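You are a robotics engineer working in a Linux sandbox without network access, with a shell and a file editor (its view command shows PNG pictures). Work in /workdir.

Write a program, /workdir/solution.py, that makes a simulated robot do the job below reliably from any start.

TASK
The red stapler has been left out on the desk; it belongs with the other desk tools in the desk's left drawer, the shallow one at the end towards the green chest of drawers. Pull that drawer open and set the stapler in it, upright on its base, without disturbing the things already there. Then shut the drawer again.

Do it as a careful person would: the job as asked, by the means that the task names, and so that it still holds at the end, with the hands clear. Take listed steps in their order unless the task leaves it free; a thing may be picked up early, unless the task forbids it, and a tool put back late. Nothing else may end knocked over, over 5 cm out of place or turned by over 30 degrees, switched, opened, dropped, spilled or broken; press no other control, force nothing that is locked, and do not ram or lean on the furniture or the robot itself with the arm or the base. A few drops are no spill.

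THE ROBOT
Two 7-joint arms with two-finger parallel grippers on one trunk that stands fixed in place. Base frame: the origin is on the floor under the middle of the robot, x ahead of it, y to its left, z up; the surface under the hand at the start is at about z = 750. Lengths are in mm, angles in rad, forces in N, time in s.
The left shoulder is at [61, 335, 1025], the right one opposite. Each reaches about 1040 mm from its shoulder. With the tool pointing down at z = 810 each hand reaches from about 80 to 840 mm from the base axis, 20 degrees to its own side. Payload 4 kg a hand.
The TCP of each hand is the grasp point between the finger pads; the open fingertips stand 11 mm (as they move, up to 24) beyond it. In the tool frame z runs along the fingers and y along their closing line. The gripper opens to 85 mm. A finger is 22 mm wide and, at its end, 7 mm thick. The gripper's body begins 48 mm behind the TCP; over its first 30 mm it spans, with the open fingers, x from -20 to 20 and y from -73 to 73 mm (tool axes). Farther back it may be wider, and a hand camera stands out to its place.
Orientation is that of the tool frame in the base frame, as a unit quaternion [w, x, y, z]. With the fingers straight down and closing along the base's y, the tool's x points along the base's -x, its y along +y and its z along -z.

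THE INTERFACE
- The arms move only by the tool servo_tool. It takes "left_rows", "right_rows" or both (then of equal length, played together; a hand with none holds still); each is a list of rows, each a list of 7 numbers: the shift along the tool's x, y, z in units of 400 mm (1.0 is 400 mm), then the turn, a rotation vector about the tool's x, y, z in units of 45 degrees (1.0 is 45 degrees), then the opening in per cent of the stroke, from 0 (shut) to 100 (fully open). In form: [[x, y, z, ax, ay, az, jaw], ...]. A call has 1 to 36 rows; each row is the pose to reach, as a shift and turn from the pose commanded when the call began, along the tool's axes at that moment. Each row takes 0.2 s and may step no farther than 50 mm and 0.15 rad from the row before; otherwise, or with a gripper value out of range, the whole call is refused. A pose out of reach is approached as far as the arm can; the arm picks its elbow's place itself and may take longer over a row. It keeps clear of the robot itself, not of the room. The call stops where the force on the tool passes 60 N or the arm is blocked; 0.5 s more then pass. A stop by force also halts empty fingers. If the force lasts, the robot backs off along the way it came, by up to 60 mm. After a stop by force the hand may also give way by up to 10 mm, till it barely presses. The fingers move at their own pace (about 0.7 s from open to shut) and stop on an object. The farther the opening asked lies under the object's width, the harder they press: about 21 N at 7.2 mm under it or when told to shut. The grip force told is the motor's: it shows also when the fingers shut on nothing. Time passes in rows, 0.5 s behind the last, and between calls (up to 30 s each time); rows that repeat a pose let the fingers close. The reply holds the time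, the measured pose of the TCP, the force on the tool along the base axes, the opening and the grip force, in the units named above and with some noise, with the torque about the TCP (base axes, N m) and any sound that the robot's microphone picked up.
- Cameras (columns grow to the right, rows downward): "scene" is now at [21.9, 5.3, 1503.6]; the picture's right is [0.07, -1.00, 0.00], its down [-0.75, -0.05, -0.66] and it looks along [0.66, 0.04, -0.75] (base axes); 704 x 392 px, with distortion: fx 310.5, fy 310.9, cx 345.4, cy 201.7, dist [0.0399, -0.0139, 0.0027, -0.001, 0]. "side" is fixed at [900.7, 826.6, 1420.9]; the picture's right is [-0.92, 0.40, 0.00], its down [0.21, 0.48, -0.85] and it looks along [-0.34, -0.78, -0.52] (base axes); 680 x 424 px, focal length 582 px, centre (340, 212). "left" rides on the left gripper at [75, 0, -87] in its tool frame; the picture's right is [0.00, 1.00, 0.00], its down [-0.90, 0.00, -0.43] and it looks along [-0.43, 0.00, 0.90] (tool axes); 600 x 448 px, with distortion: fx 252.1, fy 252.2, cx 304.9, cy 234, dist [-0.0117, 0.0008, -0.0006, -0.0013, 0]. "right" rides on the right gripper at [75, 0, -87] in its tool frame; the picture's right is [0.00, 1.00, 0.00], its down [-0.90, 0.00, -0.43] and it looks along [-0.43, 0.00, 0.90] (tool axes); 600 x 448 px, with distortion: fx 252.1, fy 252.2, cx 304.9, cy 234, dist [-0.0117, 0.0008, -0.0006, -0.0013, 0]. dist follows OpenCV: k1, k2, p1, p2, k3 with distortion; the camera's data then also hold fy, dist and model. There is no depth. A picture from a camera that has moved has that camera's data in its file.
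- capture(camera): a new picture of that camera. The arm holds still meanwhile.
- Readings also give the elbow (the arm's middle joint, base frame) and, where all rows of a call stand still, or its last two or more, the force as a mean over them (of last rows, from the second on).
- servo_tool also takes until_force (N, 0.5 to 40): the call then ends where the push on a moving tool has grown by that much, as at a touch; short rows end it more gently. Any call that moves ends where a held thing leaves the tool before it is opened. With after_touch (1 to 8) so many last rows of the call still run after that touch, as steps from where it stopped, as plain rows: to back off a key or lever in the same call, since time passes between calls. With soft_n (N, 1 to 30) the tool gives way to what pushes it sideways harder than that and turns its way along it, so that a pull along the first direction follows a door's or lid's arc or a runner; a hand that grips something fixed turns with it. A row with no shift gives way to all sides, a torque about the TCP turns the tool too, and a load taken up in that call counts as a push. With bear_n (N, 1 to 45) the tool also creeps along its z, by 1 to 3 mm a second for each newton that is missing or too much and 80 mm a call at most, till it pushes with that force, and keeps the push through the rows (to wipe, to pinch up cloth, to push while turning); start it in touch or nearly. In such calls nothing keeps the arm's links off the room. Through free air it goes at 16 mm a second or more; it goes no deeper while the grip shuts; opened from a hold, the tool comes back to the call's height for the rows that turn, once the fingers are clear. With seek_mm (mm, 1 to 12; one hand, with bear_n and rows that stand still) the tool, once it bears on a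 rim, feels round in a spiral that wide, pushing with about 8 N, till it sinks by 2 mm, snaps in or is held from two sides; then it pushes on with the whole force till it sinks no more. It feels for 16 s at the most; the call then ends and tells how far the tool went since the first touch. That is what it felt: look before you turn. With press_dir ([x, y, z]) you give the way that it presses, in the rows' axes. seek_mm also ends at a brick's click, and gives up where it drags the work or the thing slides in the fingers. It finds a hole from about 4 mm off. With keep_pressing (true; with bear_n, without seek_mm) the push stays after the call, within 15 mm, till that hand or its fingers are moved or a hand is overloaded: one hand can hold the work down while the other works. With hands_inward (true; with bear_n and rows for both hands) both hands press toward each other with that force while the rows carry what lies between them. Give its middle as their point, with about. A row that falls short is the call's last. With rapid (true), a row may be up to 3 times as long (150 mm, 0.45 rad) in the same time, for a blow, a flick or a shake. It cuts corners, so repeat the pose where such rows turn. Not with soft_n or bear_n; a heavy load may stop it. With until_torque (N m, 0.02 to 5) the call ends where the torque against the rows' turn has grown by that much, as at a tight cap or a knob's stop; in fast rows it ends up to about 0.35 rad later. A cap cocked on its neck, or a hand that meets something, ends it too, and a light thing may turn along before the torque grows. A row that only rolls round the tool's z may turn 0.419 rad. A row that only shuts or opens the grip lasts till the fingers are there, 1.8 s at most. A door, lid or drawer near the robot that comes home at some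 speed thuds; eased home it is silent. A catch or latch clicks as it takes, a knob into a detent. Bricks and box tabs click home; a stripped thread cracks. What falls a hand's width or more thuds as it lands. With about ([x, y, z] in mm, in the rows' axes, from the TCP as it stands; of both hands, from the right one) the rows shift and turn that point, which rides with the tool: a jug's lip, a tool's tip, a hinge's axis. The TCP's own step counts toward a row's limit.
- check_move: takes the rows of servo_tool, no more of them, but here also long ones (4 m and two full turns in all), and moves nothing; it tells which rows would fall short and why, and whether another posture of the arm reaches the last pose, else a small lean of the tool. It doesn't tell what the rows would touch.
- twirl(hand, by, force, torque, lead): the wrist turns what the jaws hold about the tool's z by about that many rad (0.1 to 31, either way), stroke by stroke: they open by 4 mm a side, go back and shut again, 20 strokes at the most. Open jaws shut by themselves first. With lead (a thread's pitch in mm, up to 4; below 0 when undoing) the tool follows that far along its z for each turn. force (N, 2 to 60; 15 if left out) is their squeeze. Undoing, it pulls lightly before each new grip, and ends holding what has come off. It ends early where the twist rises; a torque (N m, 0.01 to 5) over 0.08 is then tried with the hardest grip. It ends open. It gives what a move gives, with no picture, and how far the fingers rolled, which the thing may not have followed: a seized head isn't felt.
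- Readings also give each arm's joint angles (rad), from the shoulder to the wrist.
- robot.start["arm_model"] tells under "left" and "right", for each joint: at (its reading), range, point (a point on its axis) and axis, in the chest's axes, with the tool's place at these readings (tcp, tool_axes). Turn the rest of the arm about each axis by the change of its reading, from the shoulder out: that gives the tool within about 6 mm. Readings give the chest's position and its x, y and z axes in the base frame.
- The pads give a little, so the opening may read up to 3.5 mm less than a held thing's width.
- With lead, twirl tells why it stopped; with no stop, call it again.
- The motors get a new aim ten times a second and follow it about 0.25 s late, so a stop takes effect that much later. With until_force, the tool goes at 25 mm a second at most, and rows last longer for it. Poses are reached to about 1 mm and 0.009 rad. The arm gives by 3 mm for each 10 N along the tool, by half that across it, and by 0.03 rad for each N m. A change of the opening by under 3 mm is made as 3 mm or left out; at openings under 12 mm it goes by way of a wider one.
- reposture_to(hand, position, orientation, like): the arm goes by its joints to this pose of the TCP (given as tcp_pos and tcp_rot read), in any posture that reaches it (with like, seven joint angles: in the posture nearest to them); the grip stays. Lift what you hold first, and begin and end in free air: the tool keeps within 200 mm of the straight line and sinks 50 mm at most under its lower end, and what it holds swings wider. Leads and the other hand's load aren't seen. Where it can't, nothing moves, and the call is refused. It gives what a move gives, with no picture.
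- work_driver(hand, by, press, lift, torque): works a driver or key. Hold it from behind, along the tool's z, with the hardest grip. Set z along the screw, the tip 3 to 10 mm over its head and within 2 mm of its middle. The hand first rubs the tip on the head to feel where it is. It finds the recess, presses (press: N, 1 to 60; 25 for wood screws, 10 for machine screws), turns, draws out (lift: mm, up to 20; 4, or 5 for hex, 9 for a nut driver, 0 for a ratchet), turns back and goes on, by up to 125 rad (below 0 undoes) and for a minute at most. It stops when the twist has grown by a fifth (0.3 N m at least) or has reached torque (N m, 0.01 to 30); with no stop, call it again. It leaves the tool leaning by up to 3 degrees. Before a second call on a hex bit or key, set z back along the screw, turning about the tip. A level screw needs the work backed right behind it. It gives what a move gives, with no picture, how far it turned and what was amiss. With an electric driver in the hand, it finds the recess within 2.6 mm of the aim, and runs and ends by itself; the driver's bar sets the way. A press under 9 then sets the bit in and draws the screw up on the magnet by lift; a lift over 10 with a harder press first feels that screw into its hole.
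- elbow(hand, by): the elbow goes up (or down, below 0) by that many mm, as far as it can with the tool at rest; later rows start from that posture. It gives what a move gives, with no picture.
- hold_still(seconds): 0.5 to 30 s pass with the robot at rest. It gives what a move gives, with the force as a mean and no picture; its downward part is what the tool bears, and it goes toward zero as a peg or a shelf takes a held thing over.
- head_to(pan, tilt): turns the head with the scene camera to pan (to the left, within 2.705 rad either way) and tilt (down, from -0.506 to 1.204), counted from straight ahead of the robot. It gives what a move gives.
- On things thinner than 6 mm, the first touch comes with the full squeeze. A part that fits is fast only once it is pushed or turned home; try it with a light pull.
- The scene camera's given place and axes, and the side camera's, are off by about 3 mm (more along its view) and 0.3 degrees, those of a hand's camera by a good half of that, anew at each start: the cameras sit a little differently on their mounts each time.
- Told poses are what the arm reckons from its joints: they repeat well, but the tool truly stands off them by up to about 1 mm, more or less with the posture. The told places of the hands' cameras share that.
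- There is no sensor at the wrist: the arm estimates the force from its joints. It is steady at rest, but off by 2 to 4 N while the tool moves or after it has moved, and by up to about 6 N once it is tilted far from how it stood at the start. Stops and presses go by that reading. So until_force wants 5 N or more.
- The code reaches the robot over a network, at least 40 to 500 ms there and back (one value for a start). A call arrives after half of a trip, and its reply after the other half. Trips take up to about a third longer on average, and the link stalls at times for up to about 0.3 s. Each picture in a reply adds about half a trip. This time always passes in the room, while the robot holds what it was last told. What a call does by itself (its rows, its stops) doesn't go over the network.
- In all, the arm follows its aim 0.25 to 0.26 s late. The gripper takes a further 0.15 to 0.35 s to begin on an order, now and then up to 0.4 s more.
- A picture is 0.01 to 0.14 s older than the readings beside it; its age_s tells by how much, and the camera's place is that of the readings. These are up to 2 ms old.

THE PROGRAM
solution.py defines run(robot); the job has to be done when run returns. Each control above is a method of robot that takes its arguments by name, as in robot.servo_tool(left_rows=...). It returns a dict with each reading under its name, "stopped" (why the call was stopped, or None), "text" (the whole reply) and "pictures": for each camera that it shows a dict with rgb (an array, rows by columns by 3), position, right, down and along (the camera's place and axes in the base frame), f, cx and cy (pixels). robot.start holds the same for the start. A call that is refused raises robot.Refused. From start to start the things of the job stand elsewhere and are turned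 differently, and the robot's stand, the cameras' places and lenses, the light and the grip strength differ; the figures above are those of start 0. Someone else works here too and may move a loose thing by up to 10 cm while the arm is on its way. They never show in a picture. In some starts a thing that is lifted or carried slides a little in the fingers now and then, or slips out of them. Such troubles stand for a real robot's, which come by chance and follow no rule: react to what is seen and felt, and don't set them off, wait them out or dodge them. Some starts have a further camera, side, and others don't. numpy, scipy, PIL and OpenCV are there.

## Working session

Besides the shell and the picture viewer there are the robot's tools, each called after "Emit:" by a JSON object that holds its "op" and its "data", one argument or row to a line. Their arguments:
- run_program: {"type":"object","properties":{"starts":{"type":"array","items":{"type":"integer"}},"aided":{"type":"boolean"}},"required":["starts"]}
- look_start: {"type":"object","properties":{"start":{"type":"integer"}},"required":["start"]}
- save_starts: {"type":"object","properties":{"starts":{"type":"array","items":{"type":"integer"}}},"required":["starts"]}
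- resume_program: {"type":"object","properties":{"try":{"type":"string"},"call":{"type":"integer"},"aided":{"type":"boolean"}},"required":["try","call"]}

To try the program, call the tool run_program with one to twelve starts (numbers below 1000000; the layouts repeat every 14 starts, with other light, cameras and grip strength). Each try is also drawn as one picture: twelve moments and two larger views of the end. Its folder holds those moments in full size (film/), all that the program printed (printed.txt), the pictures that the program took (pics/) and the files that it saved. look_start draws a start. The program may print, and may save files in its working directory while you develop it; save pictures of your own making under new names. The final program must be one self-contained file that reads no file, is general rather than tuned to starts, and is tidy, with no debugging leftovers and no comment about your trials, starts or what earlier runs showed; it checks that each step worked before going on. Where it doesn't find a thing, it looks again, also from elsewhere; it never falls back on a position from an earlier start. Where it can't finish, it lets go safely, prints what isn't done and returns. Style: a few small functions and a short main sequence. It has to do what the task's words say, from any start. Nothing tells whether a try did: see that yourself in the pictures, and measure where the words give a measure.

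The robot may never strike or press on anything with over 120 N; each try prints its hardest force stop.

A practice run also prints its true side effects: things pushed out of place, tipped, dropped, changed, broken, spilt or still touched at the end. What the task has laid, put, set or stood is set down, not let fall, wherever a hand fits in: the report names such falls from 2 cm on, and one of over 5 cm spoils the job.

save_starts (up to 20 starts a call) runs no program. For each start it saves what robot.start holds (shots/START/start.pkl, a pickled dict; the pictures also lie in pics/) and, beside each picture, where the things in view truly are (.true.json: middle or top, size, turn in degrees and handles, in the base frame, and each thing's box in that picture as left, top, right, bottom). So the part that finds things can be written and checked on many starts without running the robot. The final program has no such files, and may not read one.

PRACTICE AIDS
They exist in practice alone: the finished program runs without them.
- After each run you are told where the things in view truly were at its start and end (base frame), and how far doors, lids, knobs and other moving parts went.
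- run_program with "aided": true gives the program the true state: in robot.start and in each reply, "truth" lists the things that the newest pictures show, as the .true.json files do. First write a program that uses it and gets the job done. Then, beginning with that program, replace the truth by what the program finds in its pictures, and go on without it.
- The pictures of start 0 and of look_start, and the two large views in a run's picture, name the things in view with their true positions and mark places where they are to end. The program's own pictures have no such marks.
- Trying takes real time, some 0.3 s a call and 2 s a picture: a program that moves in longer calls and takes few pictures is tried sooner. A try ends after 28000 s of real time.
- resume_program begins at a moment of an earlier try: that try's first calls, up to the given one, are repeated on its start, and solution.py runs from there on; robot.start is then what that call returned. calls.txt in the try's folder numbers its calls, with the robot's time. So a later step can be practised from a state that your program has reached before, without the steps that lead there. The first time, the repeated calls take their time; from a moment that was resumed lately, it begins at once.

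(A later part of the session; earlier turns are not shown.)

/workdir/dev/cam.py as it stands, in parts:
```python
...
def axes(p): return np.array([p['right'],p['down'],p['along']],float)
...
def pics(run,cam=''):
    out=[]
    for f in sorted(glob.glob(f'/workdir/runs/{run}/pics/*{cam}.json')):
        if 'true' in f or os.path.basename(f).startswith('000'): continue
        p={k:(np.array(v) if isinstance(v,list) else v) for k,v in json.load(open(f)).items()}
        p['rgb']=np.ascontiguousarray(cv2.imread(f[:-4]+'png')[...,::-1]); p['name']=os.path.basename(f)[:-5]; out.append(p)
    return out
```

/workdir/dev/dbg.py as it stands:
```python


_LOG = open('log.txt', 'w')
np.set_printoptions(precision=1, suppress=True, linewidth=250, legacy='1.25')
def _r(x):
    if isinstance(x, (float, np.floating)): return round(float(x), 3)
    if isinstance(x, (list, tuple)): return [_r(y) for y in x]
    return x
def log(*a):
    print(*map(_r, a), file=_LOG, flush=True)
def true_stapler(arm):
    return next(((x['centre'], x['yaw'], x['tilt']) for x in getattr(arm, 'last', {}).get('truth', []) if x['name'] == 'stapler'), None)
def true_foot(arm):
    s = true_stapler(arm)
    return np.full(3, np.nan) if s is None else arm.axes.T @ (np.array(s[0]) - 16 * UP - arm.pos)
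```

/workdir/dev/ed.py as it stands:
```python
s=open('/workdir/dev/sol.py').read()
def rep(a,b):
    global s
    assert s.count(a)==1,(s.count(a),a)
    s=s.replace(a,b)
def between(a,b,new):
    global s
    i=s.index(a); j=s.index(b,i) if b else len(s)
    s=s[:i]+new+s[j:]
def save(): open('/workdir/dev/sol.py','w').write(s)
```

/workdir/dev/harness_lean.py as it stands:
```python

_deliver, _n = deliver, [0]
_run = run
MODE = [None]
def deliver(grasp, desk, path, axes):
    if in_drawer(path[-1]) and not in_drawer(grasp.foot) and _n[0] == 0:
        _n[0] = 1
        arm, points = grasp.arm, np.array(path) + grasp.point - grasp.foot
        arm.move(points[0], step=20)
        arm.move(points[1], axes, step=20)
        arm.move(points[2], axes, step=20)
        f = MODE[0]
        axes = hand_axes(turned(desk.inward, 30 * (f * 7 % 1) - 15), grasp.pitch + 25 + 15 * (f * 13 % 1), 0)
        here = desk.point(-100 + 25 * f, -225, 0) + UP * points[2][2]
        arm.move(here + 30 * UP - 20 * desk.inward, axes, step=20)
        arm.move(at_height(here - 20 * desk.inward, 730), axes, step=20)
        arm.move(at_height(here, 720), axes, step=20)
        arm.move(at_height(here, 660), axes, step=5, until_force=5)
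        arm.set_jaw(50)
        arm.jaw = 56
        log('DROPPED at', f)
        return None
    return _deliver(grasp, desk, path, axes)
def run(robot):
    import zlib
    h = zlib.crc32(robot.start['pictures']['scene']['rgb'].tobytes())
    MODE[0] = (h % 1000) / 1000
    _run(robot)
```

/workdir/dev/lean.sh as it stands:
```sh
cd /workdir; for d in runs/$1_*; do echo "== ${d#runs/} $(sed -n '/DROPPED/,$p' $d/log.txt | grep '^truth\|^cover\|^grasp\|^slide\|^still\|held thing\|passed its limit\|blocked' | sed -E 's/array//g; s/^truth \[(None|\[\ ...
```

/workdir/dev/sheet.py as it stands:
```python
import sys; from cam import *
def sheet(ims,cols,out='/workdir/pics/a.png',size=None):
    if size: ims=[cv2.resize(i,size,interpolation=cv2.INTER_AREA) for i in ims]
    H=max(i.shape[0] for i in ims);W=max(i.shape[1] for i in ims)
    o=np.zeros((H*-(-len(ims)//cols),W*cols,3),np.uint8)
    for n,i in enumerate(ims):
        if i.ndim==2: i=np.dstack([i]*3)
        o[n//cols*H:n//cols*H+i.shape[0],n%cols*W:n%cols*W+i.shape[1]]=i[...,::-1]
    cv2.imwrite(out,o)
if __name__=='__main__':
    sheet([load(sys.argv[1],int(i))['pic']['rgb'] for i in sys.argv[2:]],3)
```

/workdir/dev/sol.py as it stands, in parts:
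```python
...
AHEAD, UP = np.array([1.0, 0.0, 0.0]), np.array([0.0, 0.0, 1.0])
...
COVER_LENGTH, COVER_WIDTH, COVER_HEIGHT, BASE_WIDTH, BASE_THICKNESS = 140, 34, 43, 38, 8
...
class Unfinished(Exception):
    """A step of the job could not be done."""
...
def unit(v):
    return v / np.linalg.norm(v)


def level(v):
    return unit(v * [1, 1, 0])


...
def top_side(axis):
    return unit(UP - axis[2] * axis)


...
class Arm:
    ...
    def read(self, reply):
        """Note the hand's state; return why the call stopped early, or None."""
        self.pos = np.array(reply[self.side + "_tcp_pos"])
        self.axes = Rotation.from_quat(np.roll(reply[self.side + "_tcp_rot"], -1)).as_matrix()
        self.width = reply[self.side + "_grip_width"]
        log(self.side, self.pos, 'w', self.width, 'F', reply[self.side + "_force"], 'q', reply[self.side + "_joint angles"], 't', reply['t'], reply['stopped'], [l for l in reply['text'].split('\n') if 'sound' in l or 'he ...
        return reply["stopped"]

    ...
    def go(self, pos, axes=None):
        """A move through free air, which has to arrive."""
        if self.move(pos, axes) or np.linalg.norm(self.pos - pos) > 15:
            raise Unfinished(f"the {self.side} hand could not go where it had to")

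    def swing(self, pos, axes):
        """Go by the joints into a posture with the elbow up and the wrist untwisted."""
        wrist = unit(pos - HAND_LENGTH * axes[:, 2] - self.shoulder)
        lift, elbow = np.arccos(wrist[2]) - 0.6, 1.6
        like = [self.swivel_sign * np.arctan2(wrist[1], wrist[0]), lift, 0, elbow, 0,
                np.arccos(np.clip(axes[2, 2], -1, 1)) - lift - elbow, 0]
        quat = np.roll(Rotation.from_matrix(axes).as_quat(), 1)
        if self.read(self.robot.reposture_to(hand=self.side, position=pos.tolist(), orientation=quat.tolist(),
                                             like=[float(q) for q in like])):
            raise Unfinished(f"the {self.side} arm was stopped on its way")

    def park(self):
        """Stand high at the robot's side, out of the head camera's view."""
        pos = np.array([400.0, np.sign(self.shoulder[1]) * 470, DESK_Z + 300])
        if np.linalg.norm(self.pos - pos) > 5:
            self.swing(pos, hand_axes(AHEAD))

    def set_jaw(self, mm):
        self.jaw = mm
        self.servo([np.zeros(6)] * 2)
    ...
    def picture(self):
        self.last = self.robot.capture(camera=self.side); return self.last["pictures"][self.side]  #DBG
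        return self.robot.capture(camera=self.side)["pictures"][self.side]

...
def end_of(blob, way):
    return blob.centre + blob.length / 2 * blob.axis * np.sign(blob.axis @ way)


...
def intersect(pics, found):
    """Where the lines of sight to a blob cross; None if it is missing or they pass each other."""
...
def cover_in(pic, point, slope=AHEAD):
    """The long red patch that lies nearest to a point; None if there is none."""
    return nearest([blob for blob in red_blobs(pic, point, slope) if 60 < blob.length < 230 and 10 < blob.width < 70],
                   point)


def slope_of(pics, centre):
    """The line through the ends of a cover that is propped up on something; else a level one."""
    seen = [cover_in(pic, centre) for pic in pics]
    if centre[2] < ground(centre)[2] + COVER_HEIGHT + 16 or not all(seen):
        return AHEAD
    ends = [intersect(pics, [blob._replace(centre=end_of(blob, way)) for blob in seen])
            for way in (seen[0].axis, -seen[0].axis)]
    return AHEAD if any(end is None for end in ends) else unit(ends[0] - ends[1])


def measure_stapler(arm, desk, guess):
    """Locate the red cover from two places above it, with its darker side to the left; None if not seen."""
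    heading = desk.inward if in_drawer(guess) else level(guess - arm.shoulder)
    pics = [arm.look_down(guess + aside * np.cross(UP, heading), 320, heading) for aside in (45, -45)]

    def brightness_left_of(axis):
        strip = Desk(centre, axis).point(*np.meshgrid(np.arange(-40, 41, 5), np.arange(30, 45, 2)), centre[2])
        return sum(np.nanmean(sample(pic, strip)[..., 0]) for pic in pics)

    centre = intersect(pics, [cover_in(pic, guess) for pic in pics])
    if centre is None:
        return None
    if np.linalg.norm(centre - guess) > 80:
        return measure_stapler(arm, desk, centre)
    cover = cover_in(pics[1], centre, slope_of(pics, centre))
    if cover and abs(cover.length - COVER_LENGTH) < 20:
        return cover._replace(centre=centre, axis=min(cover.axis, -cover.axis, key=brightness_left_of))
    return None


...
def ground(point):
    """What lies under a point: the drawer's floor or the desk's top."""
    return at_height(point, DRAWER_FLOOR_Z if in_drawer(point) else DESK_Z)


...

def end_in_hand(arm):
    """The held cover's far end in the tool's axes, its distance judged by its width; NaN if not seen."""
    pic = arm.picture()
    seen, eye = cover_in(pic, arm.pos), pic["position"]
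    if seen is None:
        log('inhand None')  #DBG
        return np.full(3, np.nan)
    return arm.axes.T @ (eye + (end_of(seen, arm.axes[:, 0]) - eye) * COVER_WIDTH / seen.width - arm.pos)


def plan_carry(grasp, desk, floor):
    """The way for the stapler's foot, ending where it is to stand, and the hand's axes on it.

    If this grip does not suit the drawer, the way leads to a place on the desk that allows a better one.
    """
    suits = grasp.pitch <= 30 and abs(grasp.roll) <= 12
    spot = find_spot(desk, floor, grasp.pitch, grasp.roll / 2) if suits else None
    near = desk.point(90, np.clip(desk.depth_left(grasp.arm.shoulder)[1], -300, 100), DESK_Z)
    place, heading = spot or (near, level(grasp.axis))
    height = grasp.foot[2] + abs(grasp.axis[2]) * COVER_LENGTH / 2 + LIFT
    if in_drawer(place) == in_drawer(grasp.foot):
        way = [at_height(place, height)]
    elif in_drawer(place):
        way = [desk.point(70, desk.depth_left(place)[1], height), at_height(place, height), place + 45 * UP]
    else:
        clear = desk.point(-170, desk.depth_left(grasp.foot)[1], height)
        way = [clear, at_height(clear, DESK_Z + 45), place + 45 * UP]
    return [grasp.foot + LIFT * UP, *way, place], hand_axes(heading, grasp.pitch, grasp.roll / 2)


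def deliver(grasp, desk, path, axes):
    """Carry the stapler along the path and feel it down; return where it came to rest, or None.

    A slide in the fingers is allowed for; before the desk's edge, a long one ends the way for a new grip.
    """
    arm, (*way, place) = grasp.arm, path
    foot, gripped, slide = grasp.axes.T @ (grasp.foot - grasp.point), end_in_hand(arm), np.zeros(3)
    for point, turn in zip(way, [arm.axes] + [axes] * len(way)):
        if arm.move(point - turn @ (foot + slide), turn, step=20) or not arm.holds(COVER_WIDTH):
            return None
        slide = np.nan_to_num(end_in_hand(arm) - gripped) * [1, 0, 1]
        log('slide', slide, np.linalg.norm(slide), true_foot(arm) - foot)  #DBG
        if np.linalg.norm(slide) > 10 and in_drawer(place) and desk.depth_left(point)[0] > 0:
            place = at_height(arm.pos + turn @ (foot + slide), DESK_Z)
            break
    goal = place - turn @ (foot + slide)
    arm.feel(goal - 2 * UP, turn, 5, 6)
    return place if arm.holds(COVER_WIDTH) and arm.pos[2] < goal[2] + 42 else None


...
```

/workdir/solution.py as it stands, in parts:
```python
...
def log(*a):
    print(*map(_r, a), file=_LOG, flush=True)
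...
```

Emit:
{"op": "resume_program", "data": {
  "try": "026_start220",
  "call": 23,
  "aided": true
}}

```text
start 220: the program ran to its end; ended at 69 s after 2 calls; force stops 0; side effects: none; picture: runs/027_start220/film.png
truly, at the start (base frame, mm): desk left drawer middle [928.0, -140.0, 633.0], slid to 0.0 (shut 0.0, open 380.0); stapler middle [798.0, -44.0, 766.0], turned -145.0 degrees; stapler arm middle [797.0, -45.0, 791.0], turned to -0.0 degrees (shut 0.0, open 9.0)
truly, at the end (base frame, mm): desk left drawer middle [693.0, 96.0, 633.0], slid to 333.2 (shut 0.0, open 380.0); stapler middle [798.0, -44.0, 766.0], turned -145.0 degrees; desk left drawer top [736.0, 52.0, 607.0], turned -135.0 degrees; pen middle [627.0, -603.0, 755.0], turned -65.0 degrees; coaster middle [523.0, -707.0, 753.0], turned -135.0 degrees; pencil middle [599.0, -660.0, 754.0], turned -53.0 degrees
truly, parts that move: desk left drawer slides from 0 (shut) to 380 (open) mm: 0 at the start, 0 to 333.2 on the way, 333.2 at the end; stapler arm turns from 0 (shut) to 9 (open) degrees: -0 at the start, -0 to -0 on the way, -0 at the end; notebook cover turns from 0 (shut) to 175 (open) degrees: -0 at the start, -0 to -0 on the way, -0 at the end
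['chest position', 'arm_model']
0 refused it found no way there; nothing moved [634.1 153.6 950.8]
1 parked [ 400.5  469.6 1050.2]
```

```bash
cd /workdir && cp dev/final_v1.py solution.py; for r in 026_start55 026_start93 025_start97; do echo $r; grep -B9 '^final' runs/$r/log.txt >/dev/null; tac runs/$r/log.txt | sed -n '1,/^slide/p' | tac | grep ' w 3[3-8]' | head -5 | sed -E 's/ q \[[^]]*\]//' | cut -c1-130; done; cd dev; cat > t_lean2.py <<'E'
import sys,re,ast
from cam import *
src=open('/workdir/dev/sol.py').read()
S={'log':lambda *a:None}; exec(src,S)
np.set_printoptions(precision=0,suppress=True,linewidth=200)
globals().update({k:S[k] for k in 'unit level cover_in end_of top_side AHEAD'.split()})
def cross(pics,pts):
    eyes=[p['position'] for p in pics]; rays=[unit(q-e) for q,e in zip(pts,eyes)]
    A=[np.eye(3)-np.outer(r,r) for r in rays]; return np.linalg.solve(sum(A),sum(m@e for m,e in zip(A,eyes)))
def cases():
    for r in ['025_start54']+[os.path.basename(d) for d in sorted(glob.glob('/workdir/runs/026_*')) if '220' not in d]:
        ps=pics(r); k=[i for i,p in enumerate(ps) if 'scene' in p['name']]
        L=open(f'/workdir/runs/{r}/log.txt').read().split('DROPPED')[1]
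        m=re.search(r'^truth .*\[(\[[^]]*\], -?\d+\S*, \d+\S*?)\]\] tilt',L,re.M)
        T=ast.literal_eval('['+m.group(1)+']') if m else [[673,-72,676],-4,50]
        yield r,ps[k[3]+1:k[3]+3],T
if __name__=='__main__':
  for r,ps,T in cases():
    y,t=np.radians(T[1:]); a=np.array([np.cos(y),np.sin(y),0]); a*=np.sign(a[0]); a=a*np.cos(t)+UP*np.sin(t); n=top_side(a)
    true=np.array(T[0])+27*n
    c=cross(ps,[cover_in(p,true).centre for p in ps]); seen=[cover_in(p,c) for p in ps]
    E=[cross(ps,[end_of(b,w*seen[0].axis) for b in seen]) for w in(-1,1)]
    s=unit(E[1]-E[0]); s*=np.sign(s@a); mid=(E[0]+E[1])/2
    c2=cross(ps,[cover_in(p,c,s).centre for p in ps])
    f=lambda q:np.array([(q-true)@a,(q-true)@n])
    out=[]
    for tt in range(0,70,5):
        ax=level(s)*np.cos(np.radians(tt))+UP*np.sin(np.radians(tt)); cc=cross(ps,[cover_in(p,c,ax).centre for p in ps]) if all(cover_in(p,c,ax) for p in ps) else None
        out.append(np.nan if cc is None or not all(cover_in(p,cc,ax) for p in ps) else np.mean([cover_in(p,cc,ax).length for p in ps]))
    print(r,T[1:],'tilt %.0f'%np.degrees(np.arcsin(s[2])),'len %.0f'%np.linalg.norm(E[1]-E[0]),'c',f(c),'mid',f(mid),'c2',f(c2),'z',c2[2].round(),'L(t)',np.array(out))
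E
python3 t_lean2.py; python3 - <<'E'
from t_lean2 import *
from sheet import sheet
sheet([ps[0]['rgb'][40:340,150:450] for r,ps,T in cases()],8,size=(225,225))
E
```

```text
026_start55
right [537.9 -73.3 659.6] w 35.6 F [1.2, 0.7, 2.4] t 129.9 stopped in row 19 (right hand): the force on the tool changed by as muc
right [539.8 -76.7 643.3] w 35.1 F [2.7, 0.9, 2.1] t 131.9 stopped in row 6 (right hand): the force on the tool changed by as much
right [539.7 -76.6 643.3] w 35.1 F [2.9, 1.3, 1.6] t 133.1 stopped in row 3 (right hand): the force on the tool changed by as much
left [570.1 218.9 662.7] w 35.1 F [-0.6, -1.6, 1.5] t 159.3 None []
left [764.1  25.2 657.7] w 35.1 F [-7.3, -1.8, 5.5] t 170.9 None []
026_start93
right [ 535.8 -150.2  641.5] w 35.3 F [0.1, 2.9, 0.2] t 144.0 stopped in row 25 (right hand): the force on the tool changed by as 
right [ 535.7 -151.1  642.7] w 35.3 F [0.2, 1.5, -0.1] t 145.1 stopped in row 2 (right hand): the force on the tool changed by as 
left [573.  144.8 662.3] w 35.3 F [1.9, 3.2, 2.4] t 170.5 None []
left [765.9 -48.  656.7] w 35.3 F [-0.8, 7.5, 3.1] t 182.1 None []
left [802.1 -84.2 656.5] w 35.3 F [1.4, 7.6, 4.1] t 184.7 None []
025_start97
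right [544.4 -68.9 668.3] w 35.6 F [1.0, 1.0, -1.2] t 126.2 stopped in row 8 (right hand): the force on the tool changed by as muc
right [544.6 -69.7 663.2] w 35.6 F [1.7, 1.6, 1.2] t 127.7 stopped in row 4 (right hand): the force on the tool changed by as much
right [544.4 -69.3 662.3] w 35.6 F [2.3, 1.3, 2.7] t 129.0 stopped in row 3 (right hand): the force on the tool changed by as much
left [571.1 217.6 661.8] w 35.2 F [-2.7, 0.1, 1.2] t 154.2 None []
left [762.9  25.8 657.3] w 35.2 F [-10.2, -0.1, 1.9] t 165.9 None []
025_start54 [3.0, 29] tilt 16 len 133 c [12.  1.] mid [8. 2.] c2 [7. 1.] z 685.0 L(t) [125. 126. 129. 132. 138. 144. 152. 163. 176. 194.  nan 116.  nan  nan]
026_start201 [149.0, 38] tilt 37 len 127 c [18.  7.] mid [9. 7.] c2 [9. 7.] z 697.0 L(t) [ 96.  97.  99. 101. 105. 110. 116. 124. 135. 150. 169. 194. 124.  nan]
026_start202 [-47.0, 32] tilt 20 len 136 c [11. -1.] mid [6. 0.] c2 [ 3. -4.] z 681.0 L(t) [125. 127. 130. 134. 138. 143. 151. 161. 174. 190. 212.  nan  nan  nan]Traceback (most recent call last):
  File "/workdir/dev/t_lean2.py", line 18, in <module>
    for r,ps,T in cases():
                  ~~~~~^^
  File "/workdir/dev/t_lean2.py", line 16, in cases
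    yield r,ps[k[3]+1:k[3]+3],T
               ~^^^
IndexError: list index out of range
Traceback (most recent call last):
  File "<stdin>", line 3, in <module>
  File "/workdir/dev/t_lean2.py", line 16, in cases
    yield r,ps[k[3]+1:k[3]+3],T
               ~^^^
IndexError: list index out of range
```

View /workdir/pics/a.png

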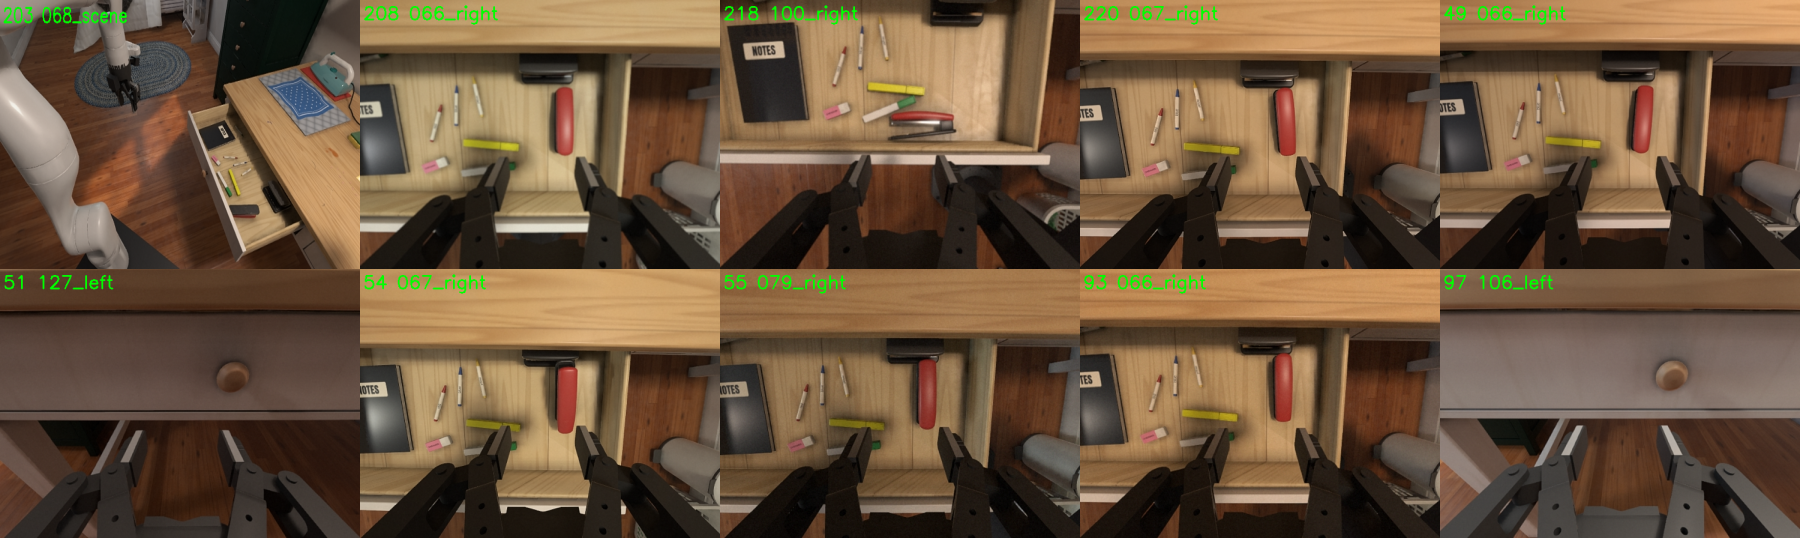

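```bash
cd /workdir/dev && python3 - <<'E'
s=open('t_lean2.py').read()
s=s.replace("yield r,ps[k[3]+1:k[3]+3],T","""y=np.array(T[0]); hand=[p for p in ps if 'right' in p['name'] and abs(np.linalg.norm(p['position']-y-30*UP)-320)<45 and (y-p['position'])@p['along']>290 and p['position'][2]<1040]
        yield r,hand[:2],T""")
open('t_lean2.py','w').write(s)
E
python3 t_lean2.py; python3 - <<'E'
from t_lean2 import *
from sheet import sheet
sheet([ps[0]['rgb'][40:340,150:450] for r,ps,T in cases()],8,size=(225,225))
E
```

```text
025_start54 [3.0, 29] tilt 16 len 133 c [12.  1.] mid [8. 2.] c2 [7. 1.] z 685.0 L(t) [125. 126. 129. 132. 138. 144. 152. 163. 176. 194.  nan 116.  nan  nan]Traceback (most recent call last):
  File "/workdir/dev/t_lean2.py", line 22, in <module>
    c=cross(ps,[cover_in(p,true).centre for p in ps]); seen=[cover_in(p,c) for p in ps]
                ^^^^^^^^^^^^^^^^^^^^^^^
AttributeError: 'NoneType' object has no attribute 'centre'
```

View /workdir/pics/a.png

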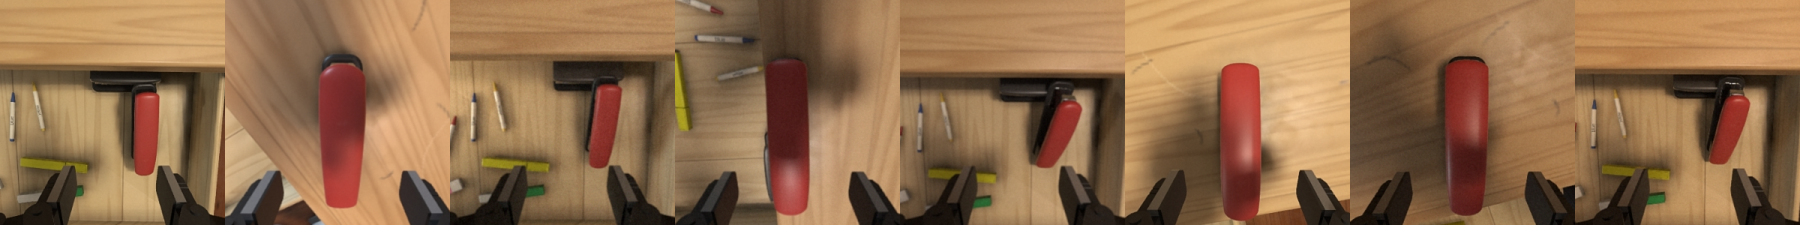

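```bash
cd /workdir/dev && sed -i 's/hand=\[p for p in ps if/hand=[p for p in ps[k[2]+6:] if/' t_lean2.py && python3 t_lean2.py; python3 - <<'E'
from t_lean2 import *
print([(r,[p['name'] for p in ps]) for r,ps,T in cases()])
E
```

```text
025_start54 [3.0, 29] tilt 16 len 133 c [12.  1.] mid [8. 2.] c2 [7. 1.] z 685.0 L(t) [125. 126. 129. 132. 138. 144. 152. 163. 176. 194.  nan 116.  nan  nan]
026_start201 [149.0, 38] tilt 37 len 127 c [18.  7.] mid [9. 7.] c2 [9. 7.] z 697.0 L(t) [ 96.  97.  99. 101. 105. 110. 116. 124. 135. 150. 169. 194. 124.  nan]
026_start202 [-47.0, 32] tilt 20 len 136 c [11. -1.] mid [6. 0.] c2 [ 3. -4.] z 681.0 L(t) [125. 127. 130. 134. 138. 143. 151. 161. 174. 190. 212.  nan  nan  nan]
026_start203 [-27.0, 34] tilt 24 len 141 c [ 9. -3.] mid [ 2. -2.] c2 [ 3. -1.] z 684.0 L(t) [130. 130. 132. 135. 138. 142. 149. 157. 168. 183. 202.  67.  79.  97.]
026_start51 [126.0, 36] tilt 35 len 129 c [15.  5.] mid [6. 5.] c2 [4. 2.] z 689.0 L(t) [ 99. 100. 102. 105. 109. 114. 120. 129. 140. 154. 173. 199.  nan  nan]
[('025_start54', ['067_right', '070_right']), ('026_start201', ['068_right', '070_right']), ('026_start202', ['069_right', '071_right']), ('026_start203', ['065_right', '067_right']), ('026_start51', ['068_right', '070_right']), ('026_start54', []), ('026_start55', ['065_right', '068_right']), ('026_start93', ['068_right', '071_right'])]Traceback (most recent call last):
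    m, n = a.shape[-2:]
    ^^^^
ValueError: not enough values to unpack (expected 2, got 0)

During handling of the above exception, another exception occurred:

Traceback (most recent call last):
  File "/workdir/dev/t_lean2.py", line 22, in <module>
    c=cross(ps,[cover_in(p,true).centre for p in ps]); seen=[cover_in(p,c) for p in ps]
  File "/workdir/dev/t_lean2.py", line 9, in cross
    A=[np.eye(3)-np.outer(r,r) for r in rays]; return np.linalg.solve(sum(A),sum(m@e for m,e in zip(A,eyes)))
                                                      ~~~~~~~~~~~~~~~^^^^^^^^^^^^^^^^^^^^^^^^^^^^^^^^^^^^^^^^
numpy.linalg.LinAlgError: 0-dimensional array given. Array must be at least two-dimensional
```

```bash
cd /workdir/dev && python3 - <<'E'
from t_lean2 import *
from sheet import sheet
ps=pics('026_start54'); k=[i for i,p in enumerate(ps) if 'scene' in p['name']]
sel=ps[k[3]:k[3]+3]; print([(p['name'],p['position']) for p in sel])
sheet([p['rgb'] for p in sel],3,size=(520,380))
E
```

```text
[('068_scene', array([  22.,   -8., 1504.])), ('070_right', array([692., -26., 967.])), ('072_right', array([ 693., -116.,  970.]))]
```

View /workdir/pics/a.png

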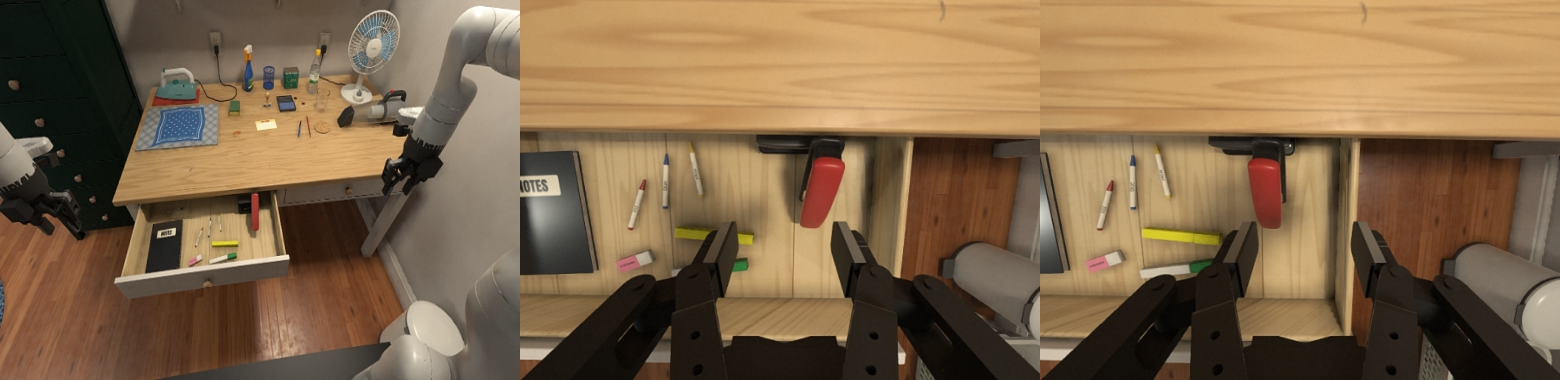

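```bash
cd /workdir/dev && python3 - <<'E'
from ed import *
between('def slope_of(pics, centre):','def measure_stapler(','''def line_of(pics, centre):
    """The cover's middle and slope: by its two ends if it is propped up on something, else level."""
    seen = [cover_in(pic, centre) for pic in pics]
    if centre[2] > ground(centre)[2] + COVER_HEIGHT + 16 and all(seen):
        ends = [intersect(pics, [blob._replace(centre=end_of(blob, way)) for blob in seen])
                for way in (seen[0].axis, -seen[0].axis)]
        if all(end is not None for end in ends):
            return sum(ends) / 2, unit(ends[0] - ends[1])
    return centre, AHEAD


''')
rep('''    if np.linalg.norm(centre - guess) > 80:
        return measure_stapler(arm, desk, centre)
    cover = cover_in(pics[1], centre, slope_of(pics, centre))
    if cover and abs(cover.length - COVER_LENGTH) < 20:
''','''    if np.linalg.norm(centre - guess) > 50:
        return measure_stapler(arm, desk, centre)
    centre, slope = line_of(pics, centre)
    cover = cover_in(pics[1], centre, slope)
    if cover and abs(cover.length - COVER_LENGTH) < 30:
''')
between('def end_in_hand(arm):','def plan_carry(','''def end_in_hand(grasp):
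    """The held cover's far end in the tool's axes, its distance judged by its width; NaN if not seen."""
    arm, axis = grasp.arm, grasp.arm.axes @ grasp.axes.T @ grasp.axis
    pic = arm.picture()
    seen, eye = cover_in(pic, arm.pos, axis), pic["position"]
    if seen is None:
        log('inhand None')  #DBG
        return np.full(3, np.nan)
    return arm.axes.T @ (eye + (end_of(seen, axis) - eye) * COVER_WIDTH / seen.width - arm.pos)


''')
rep('grasp.point), end_in_hand(arm), np','grasp.point), end_in_hand(grasp), np')
rep('end_in_hand(arm) - gripped','end_in_hand(grasp) - gripped')
between('''        quat = np.roll(Rotation.from_matrix(axes).as_quat(), 1)
''','    def park(self):','''        quat = np.roll(Rotation.from_matrix(axes).as_quat(), 1)
        for _ in range(5):
            try:
                if self.read(self.robot.reposture_to(hand=self.side, position=pos.tolist(), orientation=quat.tolist(),
                                                     like=[float(q) for q in like])):
                    raise Unfinished(f"the {self.side} arm was stopped on its way")
                return
            except self.robot.Refused:
                log('swing refused')  #DBG
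                self.go(self.pos + (pos - self.pos) / 10)
        self.go(pos, axes)

''')
rep('"""Go by the joints into a posture with the elbow up and the wrist untwisted."""','"""Go by the joints into a posture with the elbow up and the wrist untwisted; failing that, go straight."""')
save()
E
cat > harness_park.py <<'E'

def run(robot):
    arm = Arm(robot, 'left')
    arm.park(); print('parked', arm.pos)
E
cd .. && cat dev/sol.py dev/dbg.py dev/harness_lean.py > solution.py; sed -n '/^def measure_stapler/,/^def find_stapler/p' dev/sol.py
```

```text
def measure_stapler(arm, desk, guess):
    """Locate the red cover from two places above it, with its darker side to the left; None if not seen."""
    heading = desk.inward if in_drawer(guess) else level(guess - arm.shoulder)
    pics = [arm.look_down(guess + aside * np.cross(UP, heading), 320, heading) for aside in (45, -45)]

    def brightness_left_of(axis):
        strip = Desk(centre, axis).point(*np.meshgrid(np.arange(-40, 41, 5), np.arange(30, 45, 2)), centre[2])
        return sum(np.nanmean(sample(pic, strip)[..., 0]) for pic in pics)

    centre = intersect(pics, [cover_in(pic, guess) for pic in pics])
    if centre is None:
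        return None
    if np.linalg.norm(centre - guess) > 50:
        return measure_stapler(arm, desk, centre)
    centre, slope = line_of(pics, centre)
    cover = cover_in(pics[1], centre, slope)
    if cover and abs(cover.length - COVER_LENGTH) < 30:
        return cover._replace(centre=centre, axis=min(cover.axis, -cover.axis, key=brightness_left_of))
    return None


def find_stapler(robot, arms, desk):
```

Emit:
{"op": "run_program", "data": {
  "starts": [55,51,54,93,203,220,201,202],
  "aided": true
}}

```text
start 55: the program ran to its end; ended at 185 s after 92 calls; force stops 0; side effects: none; picture: runs/028_start55/film.png
truly, at the start (base frame, mm): desk left drawer middle [964.0, -175.0, 633.0], slid to 0.0 (shut 0.0, open 380.0); stapler middle [723.0, -259.0, 766.0], turned -64.0 degrees; stapler arm middle [724.0, -261.0, 791.0], turned to -0.0 degrees (shut 0.0, open 9.0)
truly, at the end (base frame, mm): desk left drawer middle [964.0, -175.0, 633.0], slid to 0.0 (shut 0.0, open 380.0); stapler middle [774.0, -315.0, 623.0], turned -45.0 degrees; pen middle [674.0, -627.0, 755.0], turned -65.0 degrees; coaster middle [559.0, -742.0, 753.0], turned -135.0 degrees; pencil middle [646.0, -684.0, 754.0], turned -53.0 degrees
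truly, parts that move: desk left drawer slides from 0 (shut) to 380 (open) mm: 0 at the start, 0 to 337.4 on the way, 0 at the end; stapler arm turns from 0 (shut) to 9 (open) degrees: -0 at the start, -0 to 2.3 on the way, -0 at the end; notebook cover turns from 0 (shut) to 175 (open) degrees: -0 at the start, -0 to -0 on the way, -0 at the end; hole punch lever turns from 0 (shut) to 16 (open) degrees: -0 at the start, -0 to -0 on the way, -0 at the end
The stapler stands in the drawer, and the drawer is shut.

start 51: the program ran to its end; ended at 198 s after 119 calls; force stops 0; side effects: none; picture: runs/028_start51/film.png
truly, at the start (base frame, mm): desk left drawer middle [964.0, -246.0, 633.0], slid to 0.0 (shut 0.0, open 380.0); stapler middle [638.0, -423.0, 766.0], turned -138.0 degrees; stapler arm middle [637.0, -424.0, 791.0], turned to -0.0 degrees (shut 0.0, open 9.0); pen middle [664.0, -708.0, 755.0], turned -65.0 degrees
truly, at the end (base frame, mm): desk left drawer middle [964.0, -246.0, 633.0], slid to 0.0 (shut 0.0, open 380.0); stapler middle [777.0, -389.0, 623.0], turned 136.0 degrees
truly, parts that move: desk left drawer slides from 0 (shut) to 380 (open) mm: 0 at the start, 0 to 334.5 on the way, 0 at the end; stapler arm turns from 0 (shut) to 9 (open) degrees: -0 at the start, -0 to 1.5 on the way, -0 at the end; notebook cover turns from 0 (shut) to 175 (open) degrees: -0 at the start, -0 to -0 on the way, -0 at the end; hole punch lever turns from 0 (shut) to 16 (open) degrees: -0 at the start, -0 to -0 on the way, -0 at the end
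The stapler stands in the drawer, and the drawer is shut.

start 54: the program ran to its end; ended at 166 s after 84 calls; force stops 0; side effects: stapler tipped; picture: runs/028_start54/film.png
truly, at the start (base frame, mm): desk left drawer middle [955.0, 157.0, 633.0], slid to 0.0 (shut 0.0, open 380.0); stapler middle [830.0, -215.0, 766.0], turned -11.0 degrees
truly, at the end (base frame, mm): desk left drawer middle [628.0, 157.0, 633.0], slid to 326.7 (shut 0.0, open 380.0); stapler middle [675.0, -71.0, 677.0], turned -5.0 degrees; desk left drawer top [690.0, 157.0, 607.0], turned -90.0 degrees
truly, parts that move: desk left drawer slides from 0 (shut) to 380 (open) mm: 0 at the start, 0 to 326.7 on the way, 326.7 at the end; stapler arm turns from 0 (shut) to 9 (open) degrees: -0 at the start, -0 to 1.3 on the way, -0 at the end; notebook cover turns from 0 (shut) to 175 (open) degrees: -0 at the start, -0 to -0 on the way, -0 at the end; hole punch lever turns from 0 (shut) to 16 (open) degrees: -0 at the start, -0 to -0 on the way, -0 at the end; desk right drawer slides from 0 (shut) to 380 (open) mm: 0 at the start, 0 to 0 on the way, 0 at the end
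Stopped, as the stapler was not found. Not done: set the stapler in it, shut the drawer.

start 93: the program ran to its end; ended at 169 s after 90 calls; force stops 0; side effects: none; picture: runs/028_start93/film.png
truly, at the start (base frame, mm): desk left drawer middle [964.0, -246.0, 633.0], slid to 0.0 (shut 0.0, open 380.0); stapler middle [638.0, -423.0, 766.0], turned -138.0 degrees; stapler arm middle [637.0, -424.0, 791.0], turned to -0.0 degrees (shut 0.0, open 9.0); pen middle [664.0, -708.0, 755.0], turned -65.0 degrees; pencil middle [636.0, -764.0, 754.0], turned -53.0 degrees
truly, at the end (base frame, mm): desk left drawer middle [964.0, -246.0, 633.0], slid to 0.0 (shut 0.0, open 380.0); stapler middle [776.0, -393.0, 623.0], turned 135.0 degrees
truly, parts that move: desk left drawer slides from 0 (shut) to 380 (open) mm: 0 at the start, 0 to 331.4 on the way, 0 at the end; stapler arm turns from 0 (shut) to 9 (open) degrees: -0 at the start, -0 to 2.7 on the way, -0 at the end; notebook cover turns from 0 (shut) to 175 (open) degrees: -0 at the start, -0 to -0 on the way, -0 at the end; hole punch lever turns from 0 (shut) to 16 (open) degrees: -0 at the start, -0 to -0 on the way, -0 at the end
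The stapler stands in the drawer, and the drawer is shut.

start 203: the program ran to its end; ended at 178 s after 91 calls; force stops 0; side effects: none; picture: runs/028_start203/film.png
truly, at the start (base frame, mm): desk left drawer middle [964.0, -246.0, 633.0], slid to 0.0 (shut 0.0, open 380.0); stapler middle [748.0, -175.0, 766.0], turned 45.0 degrees; stapler arm middle [749.0, -174.0, 791.0], turned to -0.0 degrees (shut 0.0, open 9.0)
truly, at the end (base frame, mm): desk left drawer middle [964.0, -246.0, 633.0], slid to 0.0 (shut 0.0, open 380.0); stapler middle [778.0, -387.0, 623.0], turned -44.0 degrees
truly, parts that move: desk left drawer slides from 0 (shut) to 380 (open) mm: 0 at the start, 0 to 340.8 on the way, 0 at the end; stapler arm turns from 0 (shut) to 9 (open) degrees: -0 at the start, -0 to 0.4 on the way, -0 at the end; notebook cover turns from 0 (shut) to 175 (open) degrees: -0 at the start, -0 to -0 on the way, -0 at the end; hole punch lever turns from 0 (shut) to 16 (open) degrees: -0 at the start, -0 to -0 on the way, -0 at the end
The stapler stands in the drawer, and the drawer is shut.

start 220: the program ran to its end; ended at 154 s after 74 calls; force stops 0; side effects: stapler tipped; picture: runs/028_start220/film.png
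truly, at the start (base frame, mm): desk left drawer middle [928.0, -140.0, 633.0], slid to 0.0 (shut 0.0, open 380.0); stapler middle [798.0, -44.0, 766.0], turned -145.0 degrees; stapler arm middle [797.0, -45.0, 791.0], turned to -0.0 degrees (shut 0.0, open 9.0)
truly, at the end (base frame, mm): desk left drawer middle [691.0, 97.0, 633.0], slid to 335.1 (shut 0.0, open 380.0); stapler middle [573.0, -106.0, 680.0], turned 128.0 degrees; desk left drawer top [735.0, 54.0, 607.0], turned -135.0 degrees; pen middle [627.0, -603.0, 755.0], turned -65.0 degrees; coaster middle [523.0, -707.0, 753.0], turned -135.0 degrees; pencil middle [599.0, -660.0, 754.0], turned -53.0 degrees
truly, parts that move: desk left drawer slides from 0 (shut) to 380 (open) mm: 0 at the start, 0 to 335.1 on the way, 335.1 at the end; stapler arm turns from 0 (shut) to 9 (open) degrees: -0 at the start, -0 to 4.4 on the way, -0 at the end; notebook cover turns from 0 (shut) to 175 (open) degrees: -0 at the start, -0 to -0 on the way, -0 at the end; hole punch lever turns from 0 (shut) to 16 (open) degrees: -0 at the start, -0 to -0 on the way, -0 at the end
Stopped, as the stapler was not found. Not done: set the stapler in it, shut the drawer.

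start 201: the program ran to its end; ended at 185 s after 99 calls; force stops 0; side effects: none; picture: runs/028_start201/film.png
truly, at the start (base frame, mm): desk left drawer middle [964.0, -246.0, 633.0], slid to 0.0 (shut 0.0, open 380.0); stapler middle [693.0, -328.0, 766.0], turned -165.0 degrees; stapler arm middle [692.0, -328.0, 791.0], turned to -0.0 degrees (shut 0.0, open 9.0); pen middle [708.0, -664.0, 755.0], turned -65.0 degrees
truly, at the end (base frame, mm): desk left drawer middle [964.0, -246.0, 633.0], slid to 0.0 (shut 0.0, open 380.0); stapler middle [763.0, -388.0, 623.0], turned 136.0 degrees; stapler arm middle [762.0, -387.0, 648.0], turned to -0.0 degrees (shut 0.0, open 9.0)
truly, parts that move: desk left drawer slides from 0 (shut) to 380 (open) mm: 0 at the start, 0 to 340.6 on the way, 0 at the end; stapler arm turns from 0 (shut) to 9 (open) degrees: -0 at the start, -0 to 1.1 on the way, -0 at the end; notebook cover turns from 0 (shut) to 175 (open) degrees: -0 at the start, -0 to -0 on the way, -0 at the end; hole punch lever turns from 0 (shut) to 16 (open) degrees: -0 at the start, -0 to -0 on the way, -0 at the end
The stapler stands in the drawer, and the drawer is shut.

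start 202: the program ran to its end; ended at 198 s after 108 calls; force stops 0; side effects: none; picture: runs/028_start202/film.png
truly, at the start (base frame, mm): desk left drawer middle [928.0, -210.0, 633.0], slid to 0.0 (shut 0.0, open 380.0); stapler middle [724.0, -423.0, 766.0], turned 38.0 degrees; stapler arm middle [725.0, -422.0, 791.0], turned to -0.0 degrees (shut 0.0, open 9.0)
truly, at the end (base frame, mm): desk left drawer middle [928.0, -210.0, 633.0], slid to 0.0 (shut 0.0, open 380.0); stapler middle [738.0, -348.0, 623.0], turned -46.0 degrees; pen middle [644.0, -657.0, 755.0], turned -65.0 degrees; pencil middle [615.0, -714.0, 754.0], turned -53.0 degrees; coaster middle [523.0, -778.0, 753.0], turned -135.0 degrees
truly, parts that move: desk left drawer slides from 0 (shut) to 380 (open) mm: 0 at the start, 0 to 337.1 on the way, 0 at the end; stapler arm turns from 0 (shut) to 9 (open) degrees: -0 at the start, -0 to -0 on the way, -0 at the end; notebook cover turns from 0 (shut) to 175 (open) degrees: -0 at the start, -0 to -0 on the way, -0 at the end; hole punch lever turns from 0 (shut) to 16 (open) degrees: -0 at the start, -0 to -0 on the way, -0 at the end
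The stapler stands in the drawer, and the drawer is shut.
```

```bash
cd /workdir && cp dev/final_v1.py solution.py; sh dev/lean.sh 028; grep -c 'swing refused' runs/028*/log.txt | grep -v ':0'; for r in 54 220; do sed -n '/DROPPED/,$p' runs/028_start$r/log.txt | grep intersect | head -5; echo; done
```

```text
== 028_start201 T [[598, -195, 664], 150, 37]] tilt 28|z=699.|grasp right [0, 0]|still -10 -0 -1 117 36|still -10 -1 -1 74 38|slide [ 0 -0. -0] 0 [-13 4. 8. ]|slide [-0 0. 0. ] 0 [-5 5 10]|
== 028_start202 T [[551, -147, 658], -46, 30]] tilt 19|z=680|grasp right [0, 0]|still -1 0 1 137 35|still -1 0 1 120 38|slide [-0. 0. -0] 0 [-4 -0 -3]|slide [ 0 -0. 0] 0 [ 1 0 -2]|
== 028_start203 T [[596, -187, 662], -28, 34]] tilt 23|z=684|grasp right [0, 0]|still -1 1 1 137 36|still -1 1 1 119 37|slide [ 0 -0. -0] 0 [-5 -0 -3. ]|slide [0. 0. 0] 0 [ 0 -0 -0]|
== 028_start220 
== 028_start51 T [[591, -207, 663], 125, 36]] tilt 38|z=684|grasp right [0, 0]|still 0 0 1 141 35|still -0 0 1 117 37|slide [-8 -0. 8] 12 [-20 -1 11]|right [ 540 -152 756] w 0 F [-2, -1, 0] q [0, 0, -0, 1, 0, 0, -1] t 127 stopped |T [[570, -187, 623], 135, 0]] tilt -0|z=650|grasp right [24, 0]|still 3 -0 1 143 36|still 2 -1 -1 113 38|slide [ 0 -0. -0] 0 [-1. -0 -0]|slide [-0 -0. 10] 10 [ 0 -0 23]|
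== 028_start54 
== 028_start55 T [[606, -124, 664], -35, 37]] tilt 28|z=689|grasp right [0, 0]|still -1 -1 1 140 35|still -1 -2 -1 131 37|slide [ 0 -0. -1] 1 [-8 0 -1]|slide [-0 0. 1] 1 [-2 1. 2]|
== 028_start93 T [[597, -190, 631], 110, 7]] tilt -0|z=657.|grasp right [24, 0]|still 7 -0 -1 147 39|still 7 -0 -1 123 43|slide [-0 -0. -0] 0 [ 7 0 -5]|slide [ 1 -0. 25. ] 25 [ 7 -0 25]|
runs/028_start220/log.txt:1
intersect [669.6 -71.  721.3] [1.178, 1.178] [[103.274, 45.043], [93.495, 45.074]]
intersect [664.8 -71.2 713.8] [0.158, 0.158] [[91.515, 34.125], [88.481, 34.755]]
intersect [614.5 -66.8 682.3] [0.276, 0.276] [[93.675, 34.931], [90.575, 35.578]]
intersect [706.9 -74.9 740.2] [0.528, 0.528] [[93.675, 34.931], [90.575, 35.578]]
intersect [669.1 -70.8 721.1] [1.617, 1.617] [[105.769, 45.066], [94.479, 44.217]]
```

```bash
cd /workdir/dev && cat > t_lean3.py <<'E'
from t_lean2 import *
def cases():
    for r in ['025_start54']+[os.path.basename(d) for d in sorted(glob.glob('/workdir/runs/02[68]_*')) if '220' not in d and '028_start93' not in d]:
        ps=pics(r); k=[i for i,p in enumerate(ps) if 'scene' in p['name']]
        L=open(f'/workdir/runs/{r}/log.txt').read().split('DROPPED')[1]
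        m=re.search(r'^truth .*\[(\[[^]]*\], -?\d+\S*, \d+\S*?)\]\] tilt',L,re.M)
        T=ast.literal_eval('['+m.group(1)+']') if m else [[674,-71,676],-4,52]
        y=np.array(T[0]); hand=[p for p in ps[k[2]+6:] if 'right' in p['name'] and abs(np.linalg.norm(p['position']-y-30*UP)-320)<35 and (y-p['position'])@p['along']>290 and p['position'][2]<1045]
        if len(hand)>1: yield r,hand[:2],T
for r,ps,T in cases():
    y,t=np.radians(T[1:]); a=np.array([np.cos(y),np.sin(y),0]); a*=np.sign(a[0]); a=a*np.cos(t)+UP*np.sin(t); n=top_side(a)
    true=np.array(T[0])+27*n
    try:
        c=cross(ps,[cover_in(p,true).centre for p in ps]); seen=[cover_in(p,c) for p in ps]
    except AttributeError: print(r,'none'); continue
    low,high=sorted([cross(ps,[end_of(b,w*seen[0].axis) for b in seen]) for w in(-1,1)],key=lambda e:e[2])
    f=lambda q:np.array([(q-true)@a,(q-true)@n,(q-true)@np.cross(n,a)])
    o=''
    for h in (None,35):
        sight=low-(ps[0]['position']+ps[1]['position'])/2
        lo=low if h is None else low+sight*(607+h-low[2])/sight[2]
        s=unit(high-lo); mid=(lo+high)/2; b=cover_in(ps[1],mid,s)
        o+=' | tilt %2.0f mid %s L %.0f W %.0f yaw err %.0f'%(np.degrees(np.arcsin(s[2])),f(mid),b.length,b.width,np.degrees(np.arcsin(np.cross(level(a),level(b.axis*np.sign(b.axis@a)))[2])))
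    print(r,T[1:],o)
E
python3 t_lean3.py; grep -A12 DROPPED ../runs/028_start220/log.txt | cut -c1-60 | tail -8;  python3 - <<'E'
from t_lean2 import *
ps=pics('028_start220'); k=[i for i,p in enumerate(ps) if 'scene' in p['name']]
for p in ps[k[3]:]:
    print(p['name'],[(b.centre,round(b.length),round(b.width)) for b in S['red_blobs'](p,650*UP) if np.linalg.norm(b.centre[:2]-[573,-106])<120])
E
```

```text
025_start54 [3.0, 29]  | tilt 16 mid [ 8.  2. -1.] L 133 W 35 yaw err 1 | tilt 25 mid [-1. -7. -1.] L 149 W 36 yaw err -1
026_start201 [149.0, 38]  | tilt  8 mid [-91.  26.   1.] L 143 W 35 yaw err -14 | tilt  7 mid [-91.  26.   1.] L 142 W 35 yaw err -14
026_start202 [-47.0, 32]  | tilt 70 mid [-511. -449. -109.] L 184 W 20 yaw err 30 | tilt 26 mid [-36.  12.  -4.] L 154 W 36 yaw err 7
026_start203 [-27.0, 34]  | tilt 45 mid [-8. 57.  7.] L 179 W 34 yaw err -7 | tilt 51 mid [-19.  46.   8.] L 218 W 38 yaw err -6
026_start51 [126.0, 36]  | tilt 11 mid [-86.  13. -12.] L 147 W 37 yaw err 12 | tilt  7 mid [-81.  16. -11.] L 140 W 36 yaw err 12
026_start55 [-33.0, 39]  | tilt 18 mid [16.  9.  1.] L 125 W 36 yaw err 0 | tilt 33 mid [-1. -5.  1.] L 149 W 37 yaw err -2
right [ 399.3 -469.8 1049.1] w 56.4 F [0.9, -0.6, -0.3] q [-
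right [600.8 -29.5 862.4] w 56.9 F [-0.3, -0.8, 1.2] q [0.60
right [533.7 -93.5 864.2] w 56.9 F [1.0, -0.1, 1.3] q [0.567
right [ 400.  -470.  1049.5] w 56.9 F [1.5, 0.1, 0.9] q [-0.
right [600.4 -22.3 864.5] w 56.4 F [0.8, 0.0, 1.9] q [0.611,
right [539.4 -88.9 865.5] w 56.9 F [1.1, 1.3, 0.9] q [0.581,
right [ 400.2 -469.7 1049.6] w 56.9 F [1.1, 0.4, 0.7] q [-0.
right [597.4 -27.2 865.8] w 56.4 F [1.0, 0.2, 0.1] q [0.606,
070_scene [(array([599., -94., 650.]), 136, 42)]
072_right [(array([ 544., -109.,  650.]), 64, 42)]
074_right [(array([569., -90., 650.]), 50, 44)]
078_scene [(array([604., -90., 650.]), 143, 37)]
080_right [(array([ 546., -111.,  650.]), 65, 40)]
082_right [(array([566., -92., 650.]), 47, 45)]
086_scene [(array([600., -93., 650.]), 149, 43)]
088_right [(array([ 545., -110.,  650.]), 64, 42)]
090_right [(array([569., -91., 650.]), 48, 44)]Traceback (most recent call last):
  File "/workdir/dev/t_lean3.py", line 16, in <module>
    low,high=sorted([cross(ps,[end_of(b,w*seen[0].axis) for b in seen]) for w in(-1,1)],key=lambda e:e[2])
                                          ^^^^^^^^^^^^
AttributeError: 'NoneType' object has no attribute 'axis'
```

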